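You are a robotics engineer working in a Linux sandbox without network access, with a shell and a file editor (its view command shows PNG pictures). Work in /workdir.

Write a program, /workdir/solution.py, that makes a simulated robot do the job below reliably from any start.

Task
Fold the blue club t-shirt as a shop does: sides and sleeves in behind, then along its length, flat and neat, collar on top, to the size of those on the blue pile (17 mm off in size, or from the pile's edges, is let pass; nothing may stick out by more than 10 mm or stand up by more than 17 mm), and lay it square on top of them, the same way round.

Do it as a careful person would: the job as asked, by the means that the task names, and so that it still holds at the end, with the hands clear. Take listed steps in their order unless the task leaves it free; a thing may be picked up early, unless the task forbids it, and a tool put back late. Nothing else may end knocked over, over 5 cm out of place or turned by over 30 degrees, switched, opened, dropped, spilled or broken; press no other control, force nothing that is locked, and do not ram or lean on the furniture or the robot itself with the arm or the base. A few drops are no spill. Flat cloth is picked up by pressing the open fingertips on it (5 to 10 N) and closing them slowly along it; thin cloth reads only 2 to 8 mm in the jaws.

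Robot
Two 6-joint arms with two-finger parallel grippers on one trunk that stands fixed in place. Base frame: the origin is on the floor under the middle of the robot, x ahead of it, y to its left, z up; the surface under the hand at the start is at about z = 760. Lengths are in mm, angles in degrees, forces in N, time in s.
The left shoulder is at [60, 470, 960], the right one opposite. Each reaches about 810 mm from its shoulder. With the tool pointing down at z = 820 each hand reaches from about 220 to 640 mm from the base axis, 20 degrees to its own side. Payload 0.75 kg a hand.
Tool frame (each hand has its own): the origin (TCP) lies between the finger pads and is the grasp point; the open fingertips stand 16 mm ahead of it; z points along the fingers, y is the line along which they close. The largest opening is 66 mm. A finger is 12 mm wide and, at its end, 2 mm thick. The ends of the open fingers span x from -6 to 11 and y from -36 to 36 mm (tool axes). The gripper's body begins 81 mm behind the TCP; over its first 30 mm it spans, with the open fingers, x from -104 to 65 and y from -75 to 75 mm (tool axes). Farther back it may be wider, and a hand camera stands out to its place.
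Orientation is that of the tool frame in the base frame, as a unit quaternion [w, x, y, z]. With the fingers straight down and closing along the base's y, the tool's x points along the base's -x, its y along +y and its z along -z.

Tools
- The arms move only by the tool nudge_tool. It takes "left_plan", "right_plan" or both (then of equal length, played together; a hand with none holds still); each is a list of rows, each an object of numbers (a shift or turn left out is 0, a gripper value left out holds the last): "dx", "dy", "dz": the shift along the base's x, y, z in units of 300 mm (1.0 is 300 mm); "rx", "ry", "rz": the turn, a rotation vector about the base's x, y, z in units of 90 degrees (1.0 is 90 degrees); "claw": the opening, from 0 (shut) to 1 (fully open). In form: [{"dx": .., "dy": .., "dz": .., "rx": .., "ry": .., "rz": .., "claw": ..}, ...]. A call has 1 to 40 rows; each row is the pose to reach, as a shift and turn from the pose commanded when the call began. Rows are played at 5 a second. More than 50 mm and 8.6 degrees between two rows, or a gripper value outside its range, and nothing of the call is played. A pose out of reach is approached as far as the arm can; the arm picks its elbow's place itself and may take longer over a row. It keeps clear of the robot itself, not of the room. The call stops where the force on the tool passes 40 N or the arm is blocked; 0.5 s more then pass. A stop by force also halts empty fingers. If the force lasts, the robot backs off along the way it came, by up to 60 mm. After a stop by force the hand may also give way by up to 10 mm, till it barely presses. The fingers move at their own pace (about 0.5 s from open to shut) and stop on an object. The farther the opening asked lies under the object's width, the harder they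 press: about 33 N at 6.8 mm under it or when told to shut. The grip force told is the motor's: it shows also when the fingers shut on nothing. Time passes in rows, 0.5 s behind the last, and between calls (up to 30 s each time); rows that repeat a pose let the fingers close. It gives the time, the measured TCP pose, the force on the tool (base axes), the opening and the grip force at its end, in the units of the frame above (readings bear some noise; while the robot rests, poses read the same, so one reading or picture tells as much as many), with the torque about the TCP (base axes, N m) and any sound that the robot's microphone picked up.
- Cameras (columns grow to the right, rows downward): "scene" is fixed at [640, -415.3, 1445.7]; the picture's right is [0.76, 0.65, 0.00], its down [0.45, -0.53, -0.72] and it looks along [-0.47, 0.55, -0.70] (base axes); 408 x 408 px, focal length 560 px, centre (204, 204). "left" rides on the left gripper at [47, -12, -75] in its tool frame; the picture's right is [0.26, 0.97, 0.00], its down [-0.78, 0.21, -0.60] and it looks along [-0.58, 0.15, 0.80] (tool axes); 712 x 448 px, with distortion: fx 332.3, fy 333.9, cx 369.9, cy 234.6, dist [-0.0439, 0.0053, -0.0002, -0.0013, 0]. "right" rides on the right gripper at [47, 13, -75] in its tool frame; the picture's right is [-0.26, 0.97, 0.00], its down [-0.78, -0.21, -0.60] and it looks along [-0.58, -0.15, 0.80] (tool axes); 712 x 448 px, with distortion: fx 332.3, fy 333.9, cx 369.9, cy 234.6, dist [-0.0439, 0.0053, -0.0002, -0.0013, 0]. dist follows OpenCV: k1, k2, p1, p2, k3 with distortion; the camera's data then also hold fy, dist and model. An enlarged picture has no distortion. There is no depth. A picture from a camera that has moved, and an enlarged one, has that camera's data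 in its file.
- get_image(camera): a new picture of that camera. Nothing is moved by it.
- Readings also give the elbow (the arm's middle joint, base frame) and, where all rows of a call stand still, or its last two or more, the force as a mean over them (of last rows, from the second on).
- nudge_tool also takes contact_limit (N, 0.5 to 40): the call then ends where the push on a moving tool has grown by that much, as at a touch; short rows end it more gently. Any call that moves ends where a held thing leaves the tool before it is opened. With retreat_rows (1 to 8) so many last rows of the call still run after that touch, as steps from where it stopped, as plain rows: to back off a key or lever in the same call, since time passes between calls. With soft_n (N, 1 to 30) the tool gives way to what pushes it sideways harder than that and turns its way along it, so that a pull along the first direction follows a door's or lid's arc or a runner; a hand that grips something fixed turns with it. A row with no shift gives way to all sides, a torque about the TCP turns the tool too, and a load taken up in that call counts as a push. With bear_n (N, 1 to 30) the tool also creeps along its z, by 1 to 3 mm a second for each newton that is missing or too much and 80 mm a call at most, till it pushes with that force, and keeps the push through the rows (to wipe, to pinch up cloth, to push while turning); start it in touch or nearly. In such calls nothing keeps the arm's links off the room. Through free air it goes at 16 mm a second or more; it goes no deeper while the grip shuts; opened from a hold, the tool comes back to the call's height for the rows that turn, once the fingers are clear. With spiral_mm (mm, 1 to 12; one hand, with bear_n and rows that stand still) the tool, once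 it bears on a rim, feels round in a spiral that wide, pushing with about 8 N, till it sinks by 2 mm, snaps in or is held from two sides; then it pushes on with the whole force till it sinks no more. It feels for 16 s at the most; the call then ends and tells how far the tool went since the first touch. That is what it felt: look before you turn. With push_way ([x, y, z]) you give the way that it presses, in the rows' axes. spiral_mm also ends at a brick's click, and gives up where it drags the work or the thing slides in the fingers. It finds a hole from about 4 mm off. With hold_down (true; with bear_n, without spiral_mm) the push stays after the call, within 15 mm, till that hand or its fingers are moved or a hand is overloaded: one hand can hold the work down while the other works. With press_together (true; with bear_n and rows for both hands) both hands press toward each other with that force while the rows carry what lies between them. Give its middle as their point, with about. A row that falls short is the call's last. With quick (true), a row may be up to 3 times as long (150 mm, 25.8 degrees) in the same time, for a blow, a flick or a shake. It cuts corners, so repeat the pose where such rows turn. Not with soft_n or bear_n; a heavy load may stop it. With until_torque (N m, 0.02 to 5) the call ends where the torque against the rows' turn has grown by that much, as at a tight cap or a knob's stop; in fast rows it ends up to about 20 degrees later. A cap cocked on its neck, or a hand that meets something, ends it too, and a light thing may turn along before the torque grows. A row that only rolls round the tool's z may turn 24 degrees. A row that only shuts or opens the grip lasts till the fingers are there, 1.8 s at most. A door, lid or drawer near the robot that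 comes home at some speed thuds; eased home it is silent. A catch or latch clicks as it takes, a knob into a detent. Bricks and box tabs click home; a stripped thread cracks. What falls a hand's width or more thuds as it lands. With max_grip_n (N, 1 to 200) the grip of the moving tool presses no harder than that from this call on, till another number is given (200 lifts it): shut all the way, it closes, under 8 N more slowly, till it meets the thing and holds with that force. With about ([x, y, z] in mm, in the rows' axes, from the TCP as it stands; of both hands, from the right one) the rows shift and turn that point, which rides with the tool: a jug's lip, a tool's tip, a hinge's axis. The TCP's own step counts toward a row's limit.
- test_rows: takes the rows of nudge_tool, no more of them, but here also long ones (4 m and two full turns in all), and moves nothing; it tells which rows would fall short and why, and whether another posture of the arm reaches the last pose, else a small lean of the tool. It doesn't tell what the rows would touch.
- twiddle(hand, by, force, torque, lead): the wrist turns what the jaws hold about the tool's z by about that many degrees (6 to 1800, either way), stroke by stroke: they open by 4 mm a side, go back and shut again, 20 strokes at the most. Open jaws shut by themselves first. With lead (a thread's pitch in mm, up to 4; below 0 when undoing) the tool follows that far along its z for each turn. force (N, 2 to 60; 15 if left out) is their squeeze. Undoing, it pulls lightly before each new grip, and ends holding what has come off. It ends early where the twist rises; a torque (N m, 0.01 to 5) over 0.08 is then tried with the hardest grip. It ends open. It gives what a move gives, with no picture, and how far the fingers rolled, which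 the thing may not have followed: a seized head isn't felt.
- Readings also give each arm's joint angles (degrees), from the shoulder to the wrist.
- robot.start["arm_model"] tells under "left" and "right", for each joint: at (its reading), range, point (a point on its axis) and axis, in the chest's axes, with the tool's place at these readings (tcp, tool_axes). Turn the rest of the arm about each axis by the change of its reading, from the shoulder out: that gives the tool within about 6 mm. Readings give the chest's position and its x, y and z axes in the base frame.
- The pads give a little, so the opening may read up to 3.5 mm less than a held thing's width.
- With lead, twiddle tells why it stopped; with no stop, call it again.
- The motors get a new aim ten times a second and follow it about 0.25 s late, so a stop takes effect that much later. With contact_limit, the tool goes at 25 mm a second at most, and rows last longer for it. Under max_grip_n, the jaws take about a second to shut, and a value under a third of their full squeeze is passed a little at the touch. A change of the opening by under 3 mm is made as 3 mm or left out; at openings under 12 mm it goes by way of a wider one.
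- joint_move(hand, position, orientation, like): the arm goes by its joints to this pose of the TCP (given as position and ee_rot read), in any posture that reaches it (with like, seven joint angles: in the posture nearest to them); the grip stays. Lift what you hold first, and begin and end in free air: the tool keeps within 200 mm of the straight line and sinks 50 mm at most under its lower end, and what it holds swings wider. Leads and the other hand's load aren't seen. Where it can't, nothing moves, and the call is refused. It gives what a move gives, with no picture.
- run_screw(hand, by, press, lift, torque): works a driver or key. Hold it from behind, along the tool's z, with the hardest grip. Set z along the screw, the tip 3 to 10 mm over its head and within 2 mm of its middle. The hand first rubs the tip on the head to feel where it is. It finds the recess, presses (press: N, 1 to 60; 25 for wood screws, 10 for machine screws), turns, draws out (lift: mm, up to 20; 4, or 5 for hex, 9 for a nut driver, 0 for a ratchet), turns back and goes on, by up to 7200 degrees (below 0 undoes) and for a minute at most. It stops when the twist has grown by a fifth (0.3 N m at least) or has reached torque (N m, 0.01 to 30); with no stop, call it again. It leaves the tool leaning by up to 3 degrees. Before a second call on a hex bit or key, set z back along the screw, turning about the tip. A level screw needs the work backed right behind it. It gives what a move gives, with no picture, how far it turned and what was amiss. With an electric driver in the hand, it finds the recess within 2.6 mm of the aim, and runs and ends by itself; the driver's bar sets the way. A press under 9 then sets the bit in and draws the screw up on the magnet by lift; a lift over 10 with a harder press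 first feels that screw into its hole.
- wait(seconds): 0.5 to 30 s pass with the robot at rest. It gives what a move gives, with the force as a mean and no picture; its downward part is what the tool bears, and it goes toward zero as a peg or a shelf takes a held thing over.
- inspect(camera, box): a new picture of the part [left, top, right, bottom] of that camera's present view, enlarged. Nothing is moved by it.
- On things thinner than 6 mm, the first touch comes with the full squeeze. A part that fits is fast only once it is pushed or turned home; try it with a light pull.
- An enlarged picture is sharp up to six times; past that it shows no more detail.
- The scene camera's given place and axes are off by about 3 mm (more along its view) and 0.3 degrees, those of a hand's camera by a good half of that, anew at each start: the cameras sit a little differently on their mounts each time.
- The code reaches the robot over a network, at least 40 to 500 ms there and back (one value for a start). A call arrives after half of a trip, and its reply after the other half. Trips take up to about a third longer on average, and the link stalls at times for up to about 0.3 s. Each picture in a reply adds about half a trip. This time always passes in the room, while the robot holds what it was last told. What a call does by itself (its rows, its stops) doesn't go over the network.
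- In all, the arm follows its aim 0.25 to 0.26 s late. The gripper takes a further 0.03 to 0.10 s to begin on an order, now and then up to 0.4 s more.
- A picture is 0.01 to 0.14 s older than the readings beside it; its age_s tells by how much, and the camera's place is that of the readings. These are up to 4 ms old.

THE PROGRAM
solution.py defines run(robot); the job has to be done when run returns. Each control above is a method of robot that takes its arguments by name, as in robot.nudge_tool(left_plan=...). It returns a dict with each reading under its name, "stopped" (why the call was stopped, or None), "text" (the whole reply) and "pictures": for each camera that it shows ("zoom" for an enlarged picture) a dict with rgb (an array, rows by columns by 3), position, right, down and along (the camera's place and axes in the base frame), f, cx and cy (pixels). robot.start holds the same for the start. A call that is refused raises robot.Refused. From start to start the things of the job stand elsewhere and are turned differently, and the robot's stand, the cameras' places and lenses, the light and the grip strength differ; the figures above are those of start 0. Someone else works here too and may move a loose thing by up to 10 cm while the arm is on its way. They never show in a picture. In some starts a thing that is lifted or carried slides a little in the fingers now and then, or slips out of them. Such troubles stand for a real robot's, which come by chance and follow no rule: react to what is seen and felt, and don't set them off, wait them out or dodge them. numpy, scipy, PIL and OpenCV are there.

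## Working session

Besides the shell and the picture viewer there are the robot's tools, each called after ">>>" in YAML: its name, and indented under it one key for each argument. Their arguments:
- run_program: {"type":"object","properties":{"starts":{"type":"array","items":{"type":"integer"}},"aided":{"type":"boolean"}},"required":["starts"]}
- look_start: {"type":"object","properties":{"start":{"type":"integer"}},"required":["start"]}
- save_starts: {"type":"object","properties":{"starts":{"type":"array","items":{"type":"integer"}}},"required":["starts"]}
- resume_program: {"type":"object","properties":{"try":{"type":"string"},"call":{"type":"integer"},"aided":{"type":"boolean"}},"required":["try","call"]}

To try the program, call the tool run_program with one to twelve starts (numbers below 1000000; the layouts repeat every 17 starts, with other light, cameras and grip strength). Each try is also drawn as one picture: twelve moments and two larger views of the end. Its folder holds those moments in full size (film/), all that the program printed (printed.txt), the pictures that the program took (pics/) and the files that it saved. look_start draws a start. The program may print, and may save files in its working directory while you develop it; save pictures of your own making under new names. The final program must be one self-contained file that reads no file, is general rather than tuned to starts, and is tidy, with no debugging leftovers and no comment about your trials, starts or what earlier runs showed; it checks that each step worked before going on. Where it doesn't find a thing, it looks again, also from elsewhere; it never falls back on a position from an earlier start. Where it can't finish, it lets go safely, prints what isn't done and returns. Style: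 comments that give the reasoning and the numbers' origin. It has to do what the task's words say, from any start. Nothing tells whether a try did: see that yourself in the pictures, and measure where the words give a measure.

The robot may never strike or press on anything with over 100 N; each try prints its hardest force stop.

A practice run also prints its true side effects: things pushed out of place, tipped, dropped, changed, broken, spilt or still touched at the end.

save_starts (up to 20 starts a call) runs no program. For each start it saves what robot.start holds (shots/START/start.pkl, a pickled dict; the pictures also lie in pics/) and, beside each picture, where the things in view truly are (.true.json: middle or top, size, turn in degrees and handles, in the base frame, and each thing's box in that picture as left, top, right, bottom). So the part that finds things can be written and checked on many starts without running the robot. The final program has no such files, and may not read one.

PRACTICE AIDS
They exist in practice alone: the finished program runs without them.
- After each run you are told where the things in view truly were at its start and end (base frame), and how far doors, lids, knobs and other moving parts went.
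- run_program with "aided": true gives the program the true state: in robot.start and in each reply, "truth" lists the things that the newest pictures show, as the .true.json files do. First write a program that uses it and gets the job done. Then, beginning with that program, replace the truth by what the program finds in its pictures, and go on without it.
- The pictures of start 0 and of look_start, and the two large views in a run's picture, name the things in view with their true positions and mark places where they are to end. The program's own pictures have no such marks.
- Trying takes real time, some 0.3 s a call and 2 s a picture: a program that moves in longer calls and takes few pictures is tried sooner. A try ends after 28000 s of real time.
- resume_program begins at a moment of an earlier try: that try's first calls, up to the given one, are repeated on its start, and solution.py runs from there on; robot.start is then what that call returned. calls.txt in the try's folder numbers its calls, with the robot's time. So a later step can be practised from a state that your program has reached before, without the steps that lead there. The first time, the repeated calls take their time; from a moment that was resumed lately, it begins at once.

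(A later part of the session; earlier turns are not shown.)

```bash
cd /workdir; ls runs/003_start0 runs/003_start0/*/; head -120 runs/003_start0/printed.txt | grep -v -E "^(left|right|chest)[_ ]"; cat runs/003_start0/calls.txt | cut -c1-200 | head -30
```

```text
runs/003_start0:
calls.txt
film
film.png
pics
printed.txt
r001_left.pkl
r002_right.pkl
r003_left.pkl
r004_right.pkl
r005_left.pkl
r006_right.pkl
r007_left.pkl
r008_right.pkl
r009_right.pkl
r010_right.pkl
r011_right.pkl
r012_scene.pkl
r013_scene.pkl
r014_left.pkl
solution.py

runs/003_start0/film/:
00_0s.png
01_6s.png
02_6s.png
03_11s.png
04_11s.png
05_17s.png
06_17s.png
07_20s.png
08_20s.png
09_22s.png
10_22s.png
11_22s.png

runs/003_start0/pics/:
000_left.json
000_left.png
000_right.json
000_right.png
000_scene.json
000_scene.png
002_left.json
002_left.png
003_right.json
003_right.png
005_left.json
005_left.png
006_right.json
006_right.png
009_left.json
009_left.png
010_right.json
010_right.png
012_left.json
012_left.png
013_right.json
013_right.png
015_right.json
015_right.png
018_right.json
018_right.png
022_right.json
022_right.png
024_scene.json
024_scene.png
026_scene.json
026_scene.png
027_left.json
027_left.png
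dict_keys(['stopped', 'text', 'clock', 'left_position', 'left_ee_rot', 'left_ft_force', 'left_ft_torque', 'left_grip_width', 'left_gripper_force', 'left_joint angles', 'left_elbow', 'right_position', 'right_ee_rot', 'right_ft_force', 'right_ft_torque', 'right_grip_width', 'right_gripper_force', 'right_joint angles', 'right_elbow', 'chest position', 'chest axes', 'truth', 'pictures', 'arm_model'])
t=1.5 real=0.9 stop=None pics=[]
   left cmd [ 330.  200. 1150.] err [ 1.8 -4.3 -5.6] [0.8 0.7 0. ] F [0.4, -1.7, -3.7] w 66.0 0.0
   right cmd [ 330. -200. 1150.] err [-0.1 -2.8 -0.7] [-0.3  0.1 -0.1] F [-8.0, -8.1, -8.7] w 66.0 0.0
clock: 1.5
dict_keys(['stopped', 'text', 'clock', 'left_position', 'left_ee_rot', 'left_ft_force', 'left_ft_torque', 'left_grip_width', 'left_gripper_force', 'left_joint angles', 'left_elbow', 'right_position', 'right_ee_rot', 'right_ft_force', 'right_ft_torque', 'right_grip_width', 'right_gripper_force', 'right_joint angles', 'right_elbow', "left joints allow a turn about the tool's z of", "right joints allow a turn about the tool's z of", 'chest position', 'chest axes', 'truth', 'pictures'])
pic left 1.9 None
taken
dict_keys(['stopped', 'text', 'taken', 'truth', 'pictures'])
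pic right 0.9 None
t=3.8 real=1.0 stop=None pics=[]
   left cmd [ 400.  220. 1150.] err [ 1.3 -5.1 -2.7] [-0.2  0.7 -0.5] F [9.1, -7.3, 6.3] w 66.0 0.1
   right cmd [ 400.  -80. 1150.] err [-11.3 -19.2  -1.2] [-0.1  2.5 -0.4] F [-3.2, -4.2, -1.3] w 66.0 0.0
pic left 1.6 None
pic right 1.2 None
t=6.1 real=0.9 stop=None pics=[]
   left cmd [ 480.  250. 1000.] err [-0.8  0.   7.4] [-0.9 -0.2 -0.2] F [0.1, -1.2, 3.3] w 66.0 0.2
   right cmd [ 400.  -20. 1000.] err [-10.9 -19.9   2.9] [0.3 2.3 0.2] F [2.0, 2.2, 3.3] w 66.0 0.0
pic left 0.9 None
pic right 0.8 None
t=8.5 real=1.1 stop=None pics=[]
   left cmd [ 480.  250. 1000.] err [-1.6  0.   3.5] [-0.7  0.3 -0.3] F [0.4, 0.4, 2.1] w 0.0 25.3
   right cmd [ 400.  -20. 1000.] err [-10.5 -20.   -0.3] [0.1 2.  0.2] F [1.8, 0.7, 1.8] w 0.0 25.9
pic left 1.0 None
pic right 0.9 None
t=11.0 real=1.3 stop=None pics=[]
   left cmd [ 330.  300. 1150.] err [ 3.  -2.  -1.9] [ 0.   0.9 -0.3] F [1.2, 1.0, -4.4] w 66.0 0.1
   right cmd [400. -40. 900.] err [-14.4 -19.9   3.8] [ 0.1  1.4 -0.2] F [0.9, 1.4, 4.6] w 66.0 0.1
pic right 0.9 None
t=12.6 real=1.5 stop=None pics=[]
   right cmd [420. -30. 800.] err [-19.1 -24.2  -2.3] [-0.7  2.4 -0.2] F [-9.5, -12.0, 1.3] w 66.0 0.0
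pic right 1.6 None
t=15.3 real=10.0 stop=stopped in row 1 (right hand): the force on the tool changed by as much as was asked; the commanded pose now lies on the row's line, as far along as the tool got pics=[]
   right cmd [420. -30. 760.] err [-15.5 -19.6  13.8] [0.5 1.9 0. ] F [3.0, 2.0, 2.3] w 65.8 0.0
clock: 15.3
stopped in row 1 (right hand): the force on the tool changed by as much as was asked; the commanded pose now lies on the row's line, as far along as the tool got
t=17.1 real=8.8 stop=None pics=[]
   right cmd [420. -30. 760.] err [-16.9 -17.5  15.1] [0.7 1.8 0.2] F [1.4, 2.1, 1.3] w 2.2 32.6
clock: 17.1
pic right 2.1 None
t=19.5 real=10.6 stop=None pics=[]
   right cmd [ 380. -100. 1000.] err [-15.8 -14.1   6.5] [-0.5  2.5  0.1] F [-1.0, -0.5, -5.1] w 2.2 32.8
pic scene 1.1 None
t=21.8 real=8.1 stop=None pics=[]
   right cmd [ 380. -100. 1250.] err [ -8.4 -17.6 -46.2] [0.4 9.2 0.1] F [-4.4, -7.1, -5.6] w 2.2 33.1
pic scene 1.0 None
pic left 1.8 None
[{'name': 'blue club t-shirt', 'centre': [381.0, -124.0, 961.0], 'corners': [[283.0, -117.0, 1071.0], [396.0, -208.0, 1057.0], [466.0, -70.0, 775.0], [430.0, -32.0, 764.0]], 'top_z': 1200.0, 'own_corners': [[381.0, -127.0, 791.0], [430.0, -65.0, 762.0], [323.0, -124.0, 859.0], [405.0, -207.0, 1071.0]], 'lies_open': 0.13, 'neck': [315.0, -125.0, 1115.0]}, {'name': 'folded club t-shirt', 'centre': [572.0, 216.0, 791.0], 'size': [189.0, 229.0, 21.0], 'yaw': -89.0, 'tilt': 0, 'foot_top_z': [781.0, 802.0]}]
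1 1.5 s nudge_tool
2 1.7 s get_image
3 2.0 s get_image
4 3.8 s nudge_tool
5 4.0 s get_image
6 4.2 s get_image
7 6.1 s nudge_tool
8 6.3 s get_image
9 6.6 s get_image
10 8.5 s nudge_tool
11 8.7 s get_image
12 9.0 s get_image
13 11.0 s nudge_tool
14 11.2 s get_image
15 12.6 s nudge_tool
16 12.7 s get_image
17 15.3 s nudge_tool
18 17.1 s nudge_tool
19 17.3 s get_image
20 19.5 s nudge_tool
21 19.6 s get_image
22 21.8 s nudge_tool
23 21.9 s get_image
24 22.2 s get_image
```

View /workdir/runs/003_start0/film.png

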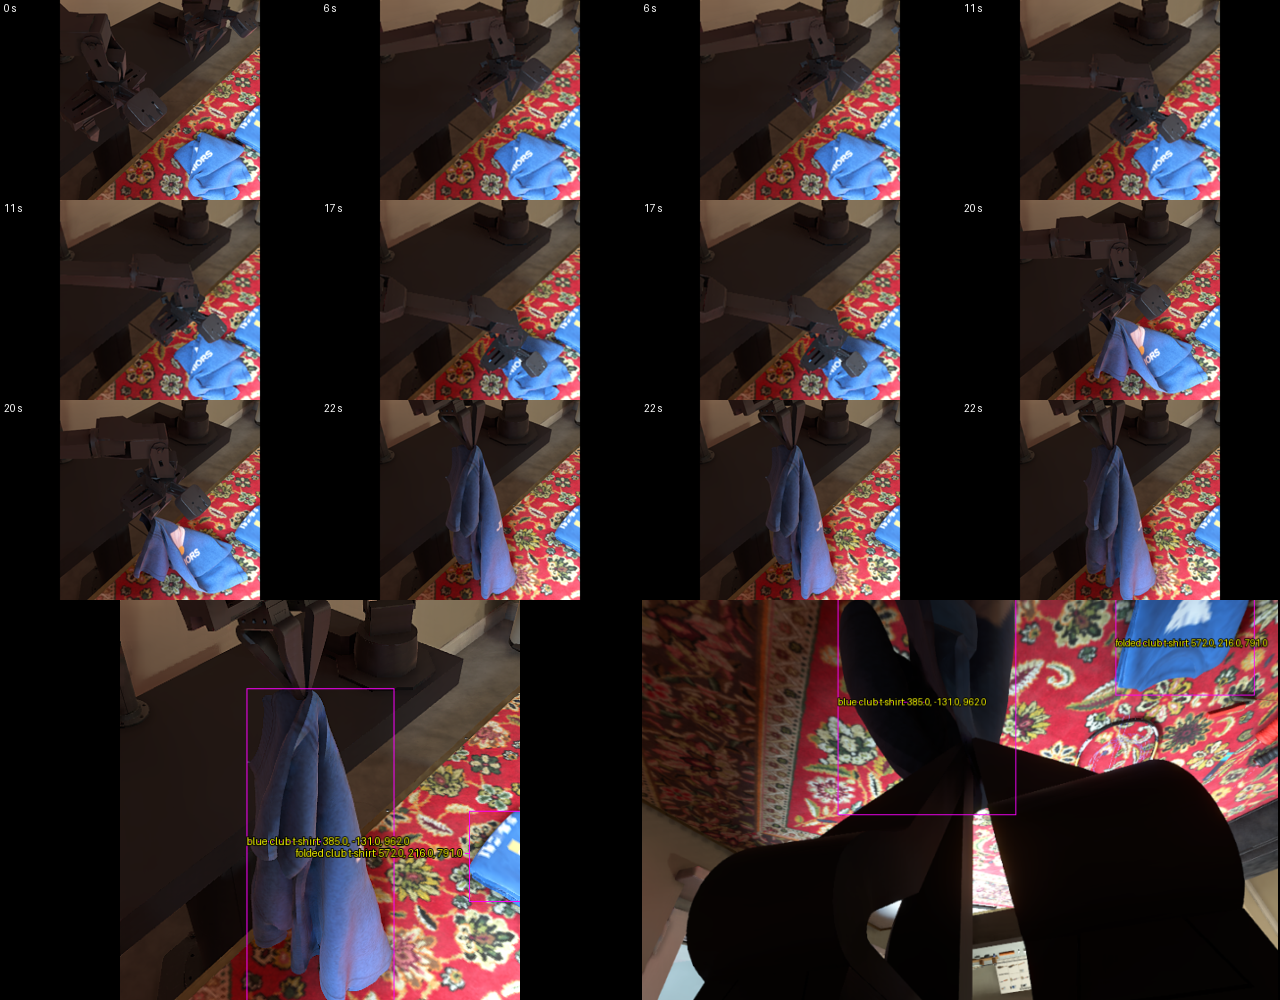

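```bash
cd /workdir; cat > mont.py <<'EOF'
import sys,cv2,numpy as np,os
def mont(files,out,cols=2,h=448):
    ims=[]
    for f in files:
        i=cv2.imread(f) if isinstance(f,str) else f
        i=cv2.resize(i,(int(i.shape[1]*h/i.shape[0]),h),interpolation=cv2.INTER_AREA if i.shape[0]>h else cv2.INTER_LINEAR)
        if isinstance(f,str): cv2.putText(i,os.path.basename(f)[:-4],(4,16),0,0.5,(0,255,255),1)
        ims.append(i)
    w=max(i.shape[1] for i in ims)
    ims=[np.pad(i,((0,0),(0,w-i.shape[1]),(0,0))) for i in ims]
    while len(ims)%cols: ims.append(ims[0]*0)
    cv2.imwrite(out,np.vstack([np.hstack(ims[k:k+cols]) for k in range(0,len(ims),cols)]))
if __name__=='__main__':
    mont(sys.argv[3:],'v/m.png',int(sys.argv[1]),int(sys.argv[2]))
EOF
cd /workdir; P=runs/003_start0/pics; python3 mont.py 2 448 $P/005_left.png $P/006_right.png $P/009_left.png $P/010_right.png $P/012_left.png $P/013_right.png $P/015_right.png $P/018_right.png
```

```text
(no output)
```

View /workdir/v/m.png

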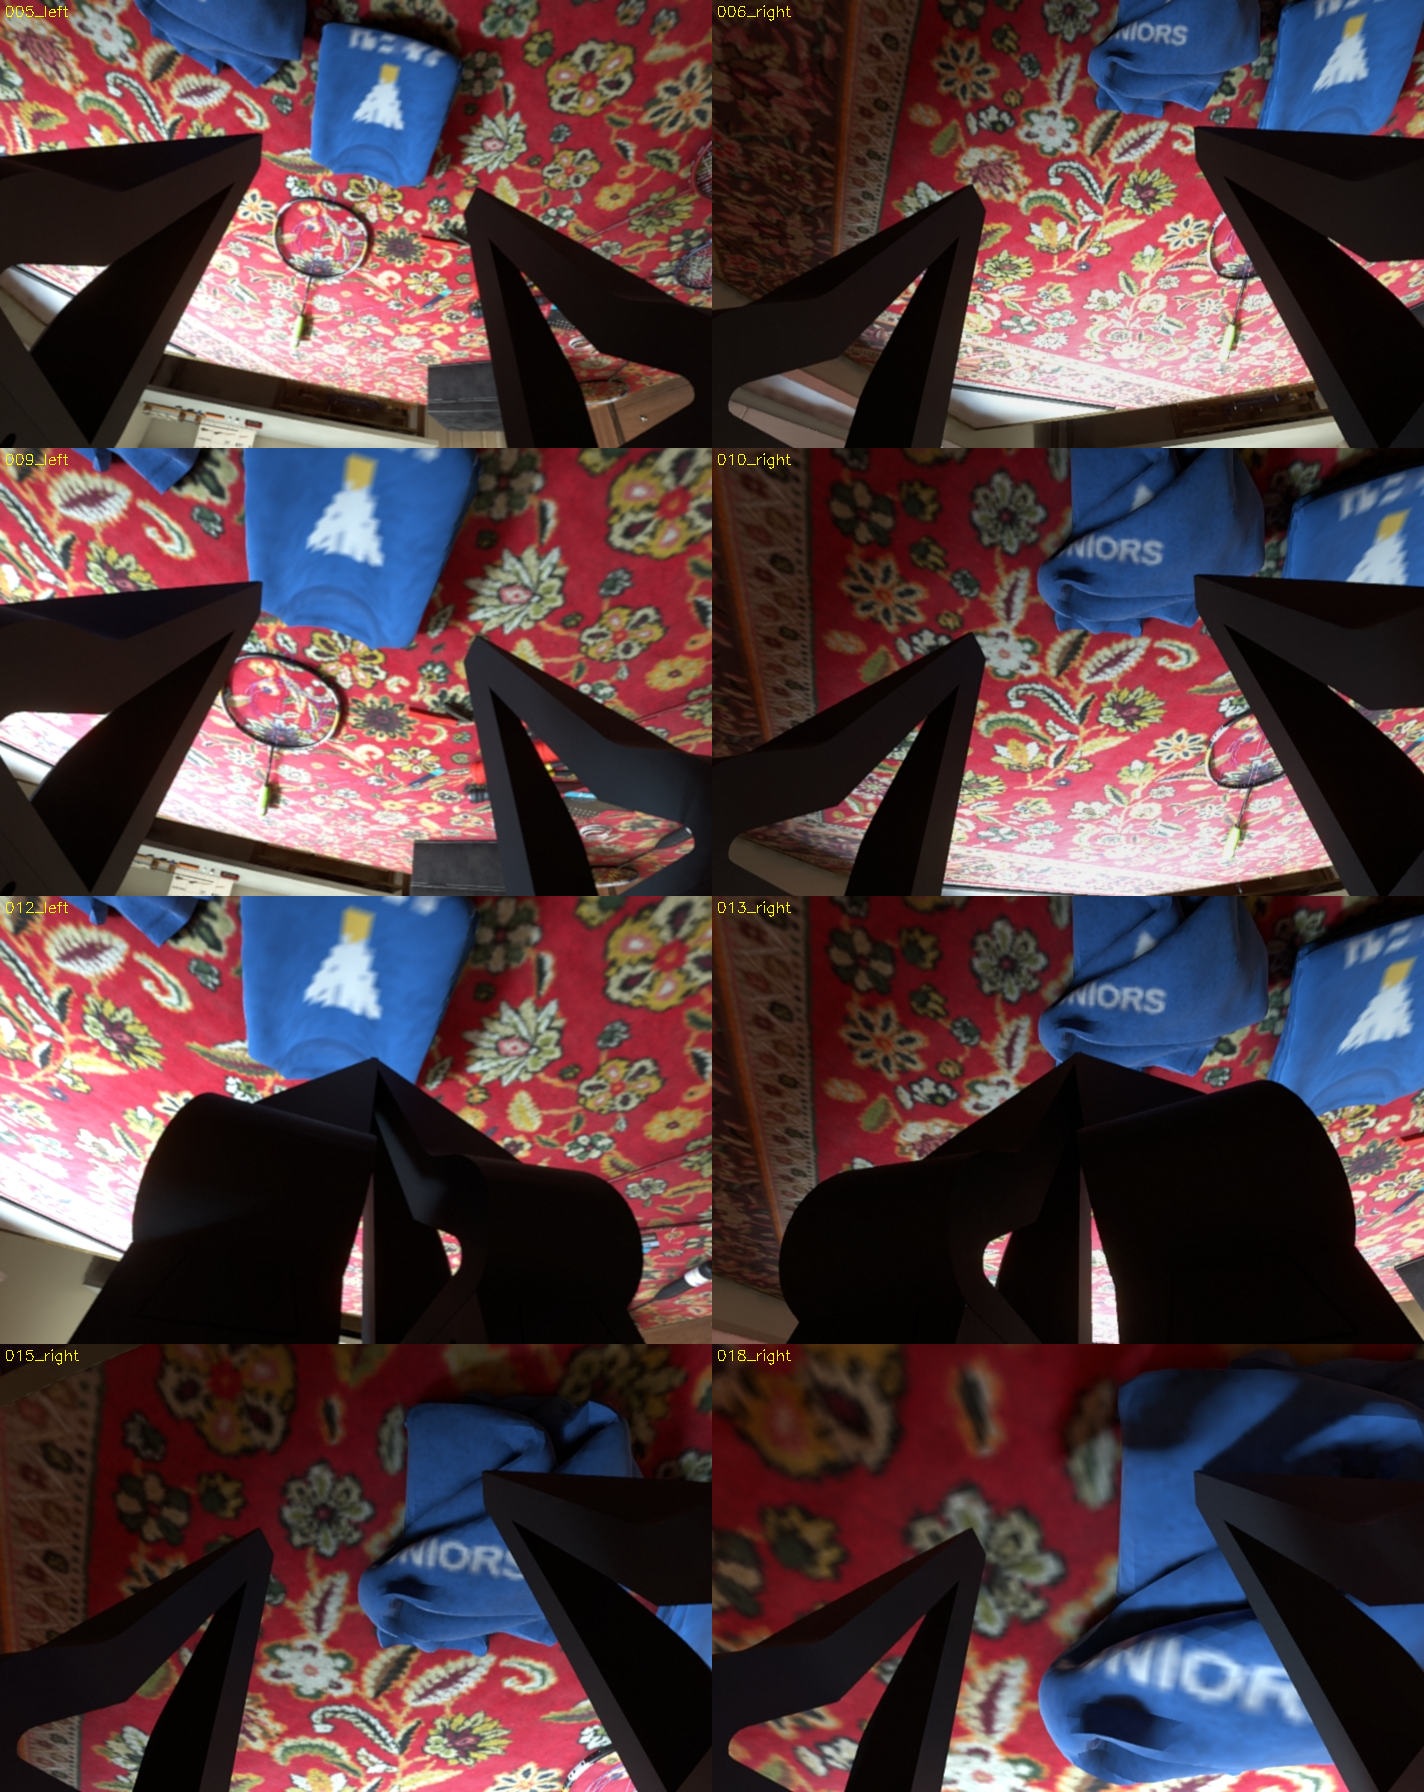

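```bash
cd /workdir; cat > o0.py <<'EOF'
import pickle,cv2,numpy as np,sys
from mont import mont
def proj(p,P):
    d=P-p['position']; z=d@p['along']; x=d@p['right']/z; y=d@p['down']/z
    if 'dist' in p:
        k1,k2,p1,p2,k3=p['dist']; r2=x*x+y*y; bad=r2>3
        g=1+k1*r2+k2*r2*r2
        x,y=x*g+2*p1*x*y+p2*(r2+2*x*x), y*g+p1*(r2+2*y*y)+2*p2*x*y
        z=np.where(bad,-1,z)
    return x*p['f']+p['cx'],y*p.get('fy',p['f'])+p['cy'],z
def ortho(p,z=760,s=3):
    xs=np.arange(1000,100,-s); ys=np.arange(800,-700,-s)
    X,Y=np.meshgrid(xs,ys,indexing='ij'); P=np.dstack([X,Y,np.full(X.shape,z)]).astype(float)
    u,v,d=proj(p,P); u[d<=0]=-9
    return cv2.remap(p['rgb'],u.astype('f4'),v.astype('f4'),cv2.INTER_LINEAR)
ims=[]
for s in range(17):
    d=pickle.load(open(f'shots/{s}/start.pkl','rb'))
    o=[ortho(d['pictures'][c]) for c in ('scene','left','right')]
    m=o[0].copy()
    for k in o[1:]:
        b=(k.max(2)>50)&(m.max(2)<70); m[b]=k[b]
    m=np.ascontiguousarray(m[...,::-1])
    for x in range(200,1000,100): cv2.line(m,(0,(1000-x)//3),(500,(1000-x)//3),(0,255,0),1) if x in(200,300) else None
    for sy in(470,-470): cv2.circle(m,((800-sy)//3,(1000-60)//3),200,(255,255,0),1)
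    cv2.putText(m,str(s),(5,25),0,1,(0,255,255),2)
    ims.append(m)
mont(ims,'v/m.png',3,300)
EOF
python3 o0.py
```

```text
(no output)
```

View /workdir/v/m.png

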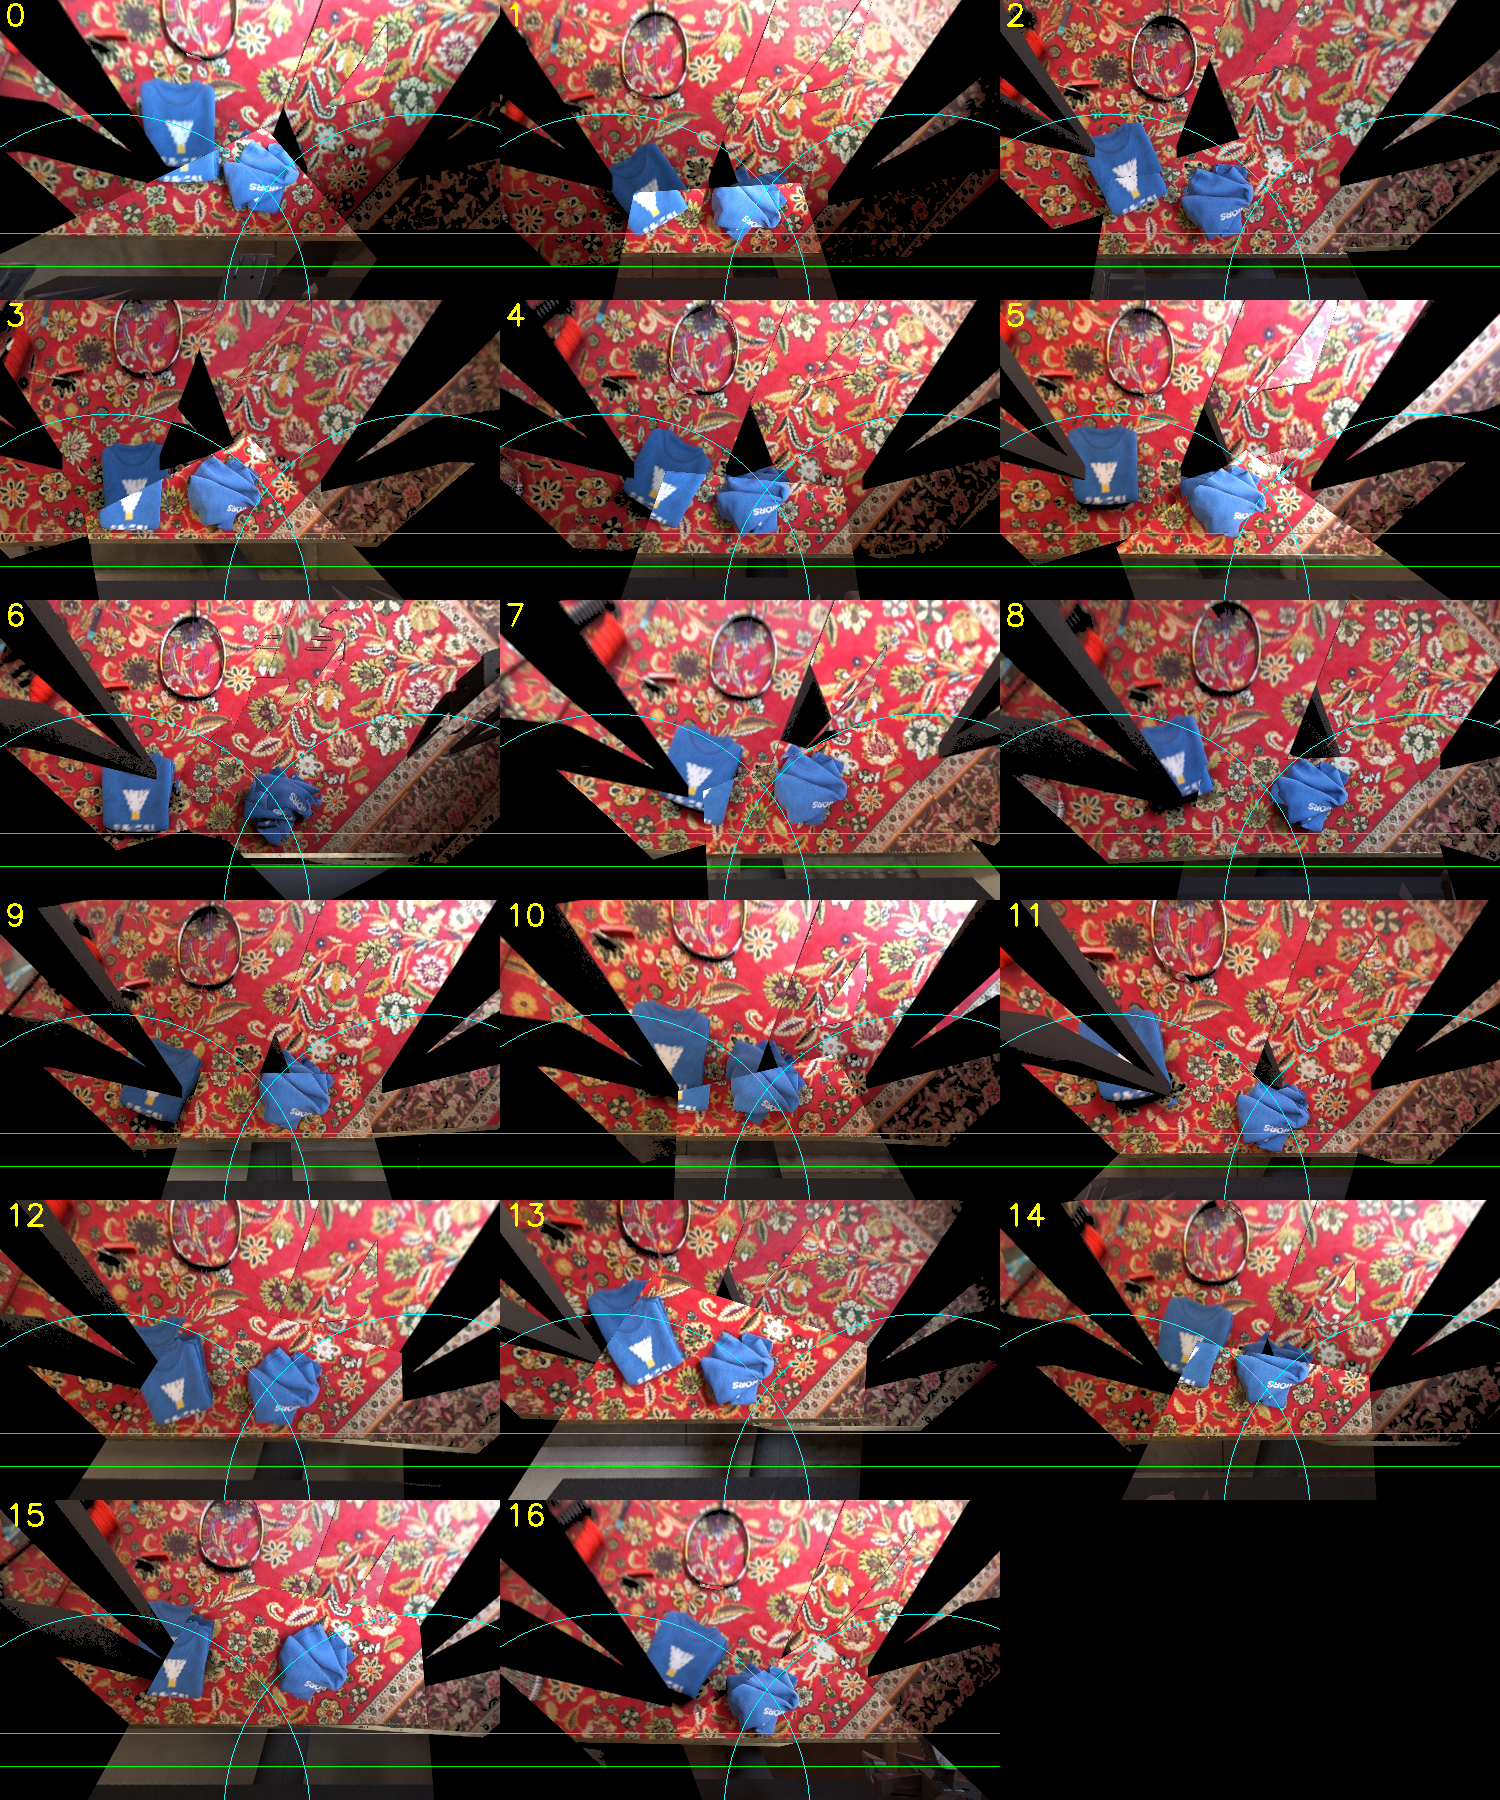

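```bash
cd /workdir; mkdir -p src; cat > src/a_head.py <<'EOF'
import numpy as np
import cv2
from scipy import ndimage
from scipy.optimize import least_squares
from scipy.spatial.transform import Rotation

HANDS = ("left", "right")
TABLE_Z = 760.0
UP = np.array([0.0, 0.0, 1.0])


def unit(v):
    v = np.asarray(v, float)
    return v / max(np.linalg.norm(v), 1e-9)


def norm(v):
    return float(np.linalg.norm(v))


def rot(vector):
    """Rotation matrix of a rotation vector in radians."""
    return cv2.Rodrigues(np.asarray(vector, float))[0]


def rotvec(matrix):
    return Rotation.from_matrix(matrix).as_rotvec()


def at(xy, height=0.0):
    """The point so far above the table."""
    return np.array([xy[0], xy[1], TABLE_Z + height])


def across(v):
    """A plane vector turned a quarter turn to the left."""
    return np.array([-v[1], v[0]])


def heading(degrees):
    return np.array([np.cos(np.radians(degrees)), np.sin(np.radians(degrees))])


def bearing(v):
    return float(np.degrees(np.arctan2(v[1], v[0])))


def wrap(degrees):
    return (degrees + 180.0) % 360.0 - 180.0


def disc(radius):
    return cv2.getStructuringElement(cv2.MORPH_ELLIPSE, (2 * radius + 1,) * 2)


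def grow(mask, radius):
    return cv2.dilate(mask.astype(np.uint8), disc(radius)) > 0


def shrink(mask, radius):
    return cv2.erode(mask.astype(np.uint8), disc(radius)) > 0

EOF
cat > src/b_view.py <<'EOF'

# ---------------------------------------------------------------- pictures

# Top views are drawn on one grid over the table: rows run along x, columns along y.
CELL = 1.5
GRID_ORIGIN = np.array([150.0, -810.0])
GRID_SHAPE = (520, 1000)

# Outlines of the fingers in the left camera, as tangents (right, down); the right
# camera is its mirror image. They are drawn a little wide, as the mounts vary.
OPEN_FINGERS = (
    [(-1.3, -0.27), (-0.30, -0.335), (-0.30, -0.21), (-0.90, 0.78), (-1.3, 0.78)],
    [(0.325, -0.175), (0.262, -0.07), (0.435, 0.78), (1.3, 0.78), (1.3, 0.30), (0.87, 0.13)],
)
SHUT_FINGERS = (
    [(0.01, -0.26), (-0.30, -0.13), (-0.52, -0.16), (-0.67, -0.07), (-0.79, 0.20), (-0.80, 0.38),
     (-1.1, 0.78), (1.0, 0.78), (0.91, 0.35), (0.82, 0.13), (0.46, 0.05)],
)


def to_cells(xy):
    """Table coordinates to (column, row) of the grid."""
    return ((np.asarray(xy, float)[..., :2] - GRID_ORIGIN) / CELL)[..., ::-1]


def from_cells(cells):
    return np.asarray(cells, float)[..., ::-1] * CELL + GRID_ORIGIN


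GRID_XY = from_cells(np.dstack(np.meshgrid(np.arange(GRID_SHAPE[1]),
                                           np.arange(GRID_SHAPE[0])))).astype(np.float32)


def blueness(rgb):
    """How much of a pixel's colour is blue over red, -1 to 1, whatever its brightness."""
    rgb = rgb.astype(np.float32)
    return (rgb[..., 2] - rgb[..., 0]) / (rgb[..., 2] + rgb[..., 0] + 16.0)


class View:
    """One picture with its camera; place and axes are corrected once it has been located."""

    def __init__(self, picture, camera, opening=None):
        self.camera = camera
        self.rgb = np.asarray(picture["rgb"])
        self.told_place = np.array(picture["position"], float)
        axes = np.array([picture["right"], picture["down"], picture["along"]], float).T
        self.told_axes = Rotation.from_matrix(axes).as_matrix()
        self.place, self.axes = self.told_place.copy(), self.told_axes.copy()
        self.focal = np.array([picture["f"], picture.get("fy", picture["f"])], float)
        self.centre = np.array([picture["cx"], picture["cy"]], float)
        self.dist = np.array(picture.get("dist", np.zeros(5)), float)
        self.located = False
        self.clear = np.ones(self.rgb.shape[:2], np.uint8)
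        if opening is not None:
            for outline in OPEN_FINGERS if opening > 60 else SHUT_FINGERS + OPEN_FINGERS * (opening > 12):
                outline = np.array(outline) * (1 if camera == "left" else -1, 1)
                cv2.fillPoly(self.clear, [np.int32(np.round(self.pixels(outline)))], 0)

    def pixels(self, tangents):
        x, y = tangents[..., 0], tangents[..., 1]
        k1, k2, p1, p2, k3 = self.dist.astype(x.dtype)
        r2 = np.minimum(x * x + y * y, 3.0)
        gain = 1 + r2 * (k1 + r2 * (k2 + r2 * k3))
        u = x * gain + 2 * p1 * x * y + p2 * (r2 + 2 * x * x)
        v = y * gain + 2 * p2 * x * y + p1 * (r2 + 2 * y * y)
        return np.stack([u, v], -1) * self.focal.astype(x.dtype) + self.centre.astype(x.dtype)

    def tangents(self, points):
        """Directions of base-frame points in the camera; points behind it land far outside."""
        points = np.asarray(points)
        local = (points - self.place.astype(points.dtype)) @ self.axes.astype(points.dtype)
        return np.where(local[..., 2:] > 5, local[..., :2] / np.maximum(local[..., 2:], 5), 3)

    def project(self, points):
        return self.pixels(self.tangents(points))

    def rays(self, pixels):
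        matrix = np.array([[self.focal[0], 0, self.centre[0]], [0, self.focal[1], self.centre[1]], [0, 0, 1]])
        flat = cv2.undistortPoints(np.asarray(pixels, float).reshape(-1, 1, 2), matrix, self.dist)[:, 0]
        return np.c_[flat, np.ones(len(flat))] @ self.axes.T

    def on_plane(self, pixels, height=0.0):
        rays = self.rays(pixels)
        return (self.place + rays * ((TABLE_Z + height - self.place[2]) / rays[:, 2:]))[:, :2]

    def from_above(self, height=0.0):
        """The picture redrawn on the grid: colours, what is seen, and mm per pixel there."""
        points = np.dstack([GRID_XY, np.full(GRID_SHAPE, TABLE_Z + height, np.float32)])
        uv = np.ascontiguousarray(self.project(points), np.float32)
        colours = cv2.remap(self.rgb, uv, None, cv2.INTER_LINEAR)
        seen = cv2.remap(self.clear * 255, uv, None, cv2.INTER_LINEAR) > 250
        offset = points - self.place.astype(np.float32)
        reach = np.linalg.norm(offset, axis=2)
        depth = np.maximum(offset @ self.axes[:, 2].astype(np.float32), 1)
        coarse = np.sqrt(depth ** 3 / max(self.place[2] - TABLE_Z - height, 1)) / self.focal[0]
        return colours, seen & (reach < 4 * (self.place[2] - TABLE_Z)), coarse.astype(np.float32)

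    def pattern(self):
        """The table cover's pattern from above, free of the lighting, and where it shows."""
        colours, seen, coarse = self.from_above()
        smooth = cv2.GaussianBlur(colours, (0, 0), 1.0)
        blue = shrink(blueness(smooth) > 0.15, 3)
        lit = cv2.blur(smooth.max(2), (9, 9)) > 14
        seen = shrink(seen & lit & ~grow(blue, 7), 1) & (coarse < 4.5)
        weight = seen.astype(np.float32)
        green = np.log(smooth[..., 1].astype(np.float32) + 12)
        mean = cv2.GaussianBlur(green * weight, (0, 0), 6) / (cv2.GaussianBlur(weight, (0, 0), 6) + 1e-6)
        return (green - mean) * weight, seen, coarse


def match_patches(pattern, seen, reference, known, search, half=14, most=110):
    """Pairs of table points that show the same piece of pattern in two top views."""
    size = (2 * half + 1,) * 2
    whole = cv2.blur(seen.astype(np.float32), size) > 0.97
    whole &= cv2.blur(pattern * pattern, size) > 0.08 ** 2
    whole &= cv2.blur(known.astype(np.float32), size) > 0.8
    margin = half + search
    whole[:margin] = whole[-margin - 1:] = whole[:, :margin] = whole[:, -margin - 1:] = False
    stride = max(6, int(np.sqrt(whole.sum() / most)))
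    pairs = []
    for row, col in np.argwhere(whole[::stride, ::stride]) * stride:
        patch = pattern[row - half:row + half + 1, col - half:col + half + 1]
        area = reference[row - margin:row + margin + 1, col - margin:col + margin + 1]
        score = cv2.matchTemplate(area, patch, cv2.TM_CCOEFF_NORMED)
        _, best, _, (u, v) = cv2.minMaxLoc(score)
        if best < 0.55 or not (0 < u < 2 * search and 0 < v < 2 * search):
            continue
        du = (score[v, u + 1] - score[v, u - 1]) / (2 * (2 * best - score[v, u + 1] - score[v, u - 1]) + 1e-9)
        dv = (score[v + 1, u] - score[v - 1, u]) / (2 * (2 * best - score[v + 1, u] - score[v - 1, u]) + 1e-9)
        pairs.append([(col, row), (col + u + du - search, row + v + dv - search)])
    return from_cells(np.array(pairs, float).reshape(-1, 2, 2))


def consistent(pairs, tolerance):
    """The pairs that one mapping between two views of a plane explains."""
    if len(pairs) < 8:
        return pairs[:0]
    _, good = cv2.findHomography(pairs[:, 0], pairs[:, 1], cv2.RANSAC, tolerance)
    good = np.zeros(len(pairs), bool) if good is None else good[:, 0] > 0
    return pairs[good] if good.sum() >= max(8, 0.3 * len(pairs)) else pairs[:0]


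def local_rays(view, xy):
    return (np.c_[xy, np.full(len(xy), TABLE_Z)] - view.place) @ view.axes


def hit_table(place, axes, rays):
    rays = rays @ axes.T
    return place[:2] + rays[:, :2] * ((TABLE_Z - place[2]) / rays[:, 2:])


class TableMap:
    """The pattern of the table cover as a map, on which every later picture is located.

    The arms' readings are degrees off, which is centimetres on the table; the
    pattern gives a camera's place to about a millimetre.
    """

    def __init__(self, views):
        for search, tolerance in ((40, 5.0), (10, 2.5), (4, 1.5)):
            links = self.adjust(views, search, tolerance)
        self.sum = np.zeros(GRID_SHAPE, np.float32)
        self.weight = np.zeros(GRID_SHAPE, np.float32)
        for view, count in zip(views, links):
            view.located = count >= 25
            if view.located:
                self.add(view)

    @staticmethod
    def adjust(views, search, tolerance):
        """Move all cameras till their pictures agree; the told poses are weak anchors."""
        tops = [view.pattern() for view in views]
        ties, links = [], np.zeros(len(views), int)
        for i in range(len(views)):
            for j in range(i):
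                pairs = consistent(match_patches(*tops[i][:2], *tops[j][:2], search, most=50), tolerance)
                if len(pairs):
                    ties.append((i, j, local_rays(views[i], pairs[:, 0]), local_rays(views[j], pairs[:, 1])))
                    links[[i, j]] += len(pairs)
        # Errors of the told poses as the robot's description gives them (mm, radians).
        slack = np.array([[3] * 3 + [0.005] * 3 if v.camera == "scene" else [12] * 3 + [0.07] * 3 for v in views])

        def poses(x):
            return [(v.told_place + d[:3], rot(d[3:]) @ v.told_axes) for v, d in zip(views, x.reshape(-1, 6) * slack)]

        def misfit(x):
            cameras = poses(x)
            gaps = [(hit_table(*cameras[i], a) - hit_table(*cameras[j], b)).ravel() for i, j, a, b in ties]
            return np.concatenate([gap / np.sqrt(1 + np.abs(gap)) for gap in gaps] + [x])

        now = np.array([np.r_[v.place - v.told_place, rotvec(v.axes @ v.told_axes.T)] for v in views])
        for view, pose in zip(views, poses(least_squares(misfit, (now / slack).ravel(), max_nfev=15).x)):
            view.place, view.axes = pose
        return links

    def add(self, view, only_new=False):
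        pattern, seen, coarse = view.pattern()
        weight = seen / np.maximum(coarse, 1.0) ** 4
        if only_new:
            weight[self.weight > 0] *= 0.05
        self.sum += pattern * weight
        self.weight += weight

    def locate(self, view, search=30):
        """Correct a view's pose by the map; it keeps its predicted pose if too little pattern shows."""
        reference = self.sum / (self.weight + 1e-9)
        place, axes = view.place, view.axes
        slack = np.array([6.0] * 3 + [0.03] * 3)
        for reach, tolerance in ((search, 4.0), (5, 1.5)):
            pattern, seen, _ = view.pattern()
            pairs = consistent(match_patches(pattern, seen, reference, self.weight > 0, reach), tolerance)
            if len(pairs) < 12:
                view.place, view.axes = place, axes
                return False
            rays = local_rays(view, pairs[:, 0])

            def misfit(x):
                d = x * slack
                return np.r_[(hit_table(place + d[:3], rot(d[3:]) @ axes, rays) - pairs[:, 1]).ravel(), x]

            fit = least_squares(misfit, np.zeros(6))
            view.place, view.axes = place + (fit.x * slack)[:3], rot((fit.x * slack)[3:]) @ axes
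        view.doubt = np.sqrt(np.diag(np.linalg.inv(fit.jac.T @ fit.jac))) * slack
        view.ties = len(pairs)
        view.located = True
        return True


def top_view(views, height=0.0):
    """One picture from above, each spot taken from the views that show it best."""
    total = np.zeros(GRID_SHAPE + (3,), np.float32)
    weights = np.zeros(GRID_SHAPE, np.float32)
    for view in views:
        colours, seen, coarse = view.from_above(height)
        inward = np.minimum(cv2.distanceTransform(seen.astype(np.uint8), cv2.DIST_L2, 3) / 15, 1)
        weight = inward ** 2 / np.maximum(coarse, 0.7) ** 6
        total += colours * weight[..., None]
        weights += weight
    return (total / (weights[..., None] + 1e-12)).astype(np.uint8), weights > 0

EOF
cat > t_map.py <<'EOF'
exec(open('src/a_head.py').read()+open('src/b_view.py').read())
import pickle,glob,time
d=pickle.load(open('shots/0/start.pkl','rb'))
views=[View(d['pictures'][c],c,None if c=='scene' else 66) for c in ('scene','left','right')]
rs=[pickle.load(open(f,'rb')) for f in sorted(glob.glob('runs/003_start0/r0*.pkl'))]
def mk(r,o=66):
    c=list(r['pictures'])[0]; return View(r['pictures'][c],c,o)
views+=[mk(r) for r in rs[:4]]
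t=time.time(); m=TableMap(views); print(time.time()-t)
np.set_printoptions(precision=2,suppress=True)
def rep(v): print(v.camera,v.located,v.told_place,v.place-v.told_place,np.degrees(rotvec(v.axes@v.told_axes.T)),getattr(v,'ties',0),getattr(v,'doubt',np.zeros(6))*[1,1,1,57,57,57])
for v in views: rep(v)
for r,o in zip(rs[4:11],[66,66,0,0,66,66,0]):
    v=mk(r,o); t=time.time(); m.locate(v); rep(v); print(time.time()-t)
im,_=top_view(views[1:])
ref=m.sum/(m.weight+1e-9)
out=np.vstack([im[::-1,::-1,::-1],np.dstack([np.clip(ref*200+128,0,255).astype('u1')[::-1,::-1]]*3)])
cv2.imwrite('v/m.png',out)
EOF
python3 t_map.py
```

```text
10.007513761520386
scene True [ 640.  -415.3 1445.7] [-1.28  0.85 -0.45] [-0.11 -0.06  0.04] 0 [0. 0. 0. 0. 0. 0.]
left True [ 286.6  104.7 1111.5] [0.55 4.29 4.75] [-3.96  2.86 -1.53] 0 [0. 0. 0. 0. 0. 0.]
right True [ 308.6 -205.9 1135.6] [ 6.25 -6.74  1.41] [ 2.18  3.74 -0.7 ] 0 [0. 0. 0. 0. 0. 0.]
left True [ 284.7  182.2 1220.8] [0.29 5.58 2.65] [-4.11  2.21 -2.8 ] 0 [0. 0. 0. 0. 0. 0.]
right True [ 282.3 -189.2 1226.5] [ 6.32 -9.44  0.71] [1.81 3.72 0.36] 0 [0. 0. 0. 0. 0. 0.]
left True [ 336.8  202.6 1209.2] [-1.08  5.09  0.86] [-3.55  1.87 -2.81] 0 [0. 0. 0. 0. 0. 0.]
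right True [ 325.6  -86.  1213. ] [  8.19 -12.39   0.06] [1.06 3.66 0.94] 0 [0. 0. 0. 0. 0. 0.]
left True [ 413.6  238.3 1066.9] [-0.12  2.98  1.61] [-3.92  1.16 -0.84] 107 [0.3  0.48 0.28 0.04 0.04 0.04]
0.4937760829925537
right True [ 325.5  -27.6 1066.9] [ 8.84 -9.74  1.59] [ 1.11  4.06 -0.93] 109 [0.32 0.39 0.36 0.04 0.04 0.04]
0.4700648784637451
left True [ 413.2  238.1 1064.4] [0.03 3.04 1.73] [-3.95  1.19 -0.82] 111 [0.37 0.4  0.31 0.03 0.07 0.03]
0.5038478374481201
right True [ 325.9  -27.8 1063.4] [ 8.8  -9.76  1.51] [ 1.13  4.04 -0.98] 116 [0.31 0.28 0.37 0.01 0.05 0.02]
0.461566686630249
right True [339.4 -47.3 981. ] [ 9.24 -7.42  3.44] [ 1.48  3.96 -1.38] 114 [0.28 0.35 0.34 0.04 0.05 0.04]
0.457200288772583
right True [356.4 -40.4 875.5] [ 8.34 -5.79  1.51] [ 0.79  3.55 -1.8 ] 39 [0.66 1.07 1.66 0.64 0.22 0.17]
0.3181123733520508
right True [357.3 -36.1 852.9] [ 3.21 -6.37 -0.09] [ 0.62  0.56 -1.13] 13 [2.58 1.69 3.33 1.27 1.41 0.84]
0.2723653316497803
```

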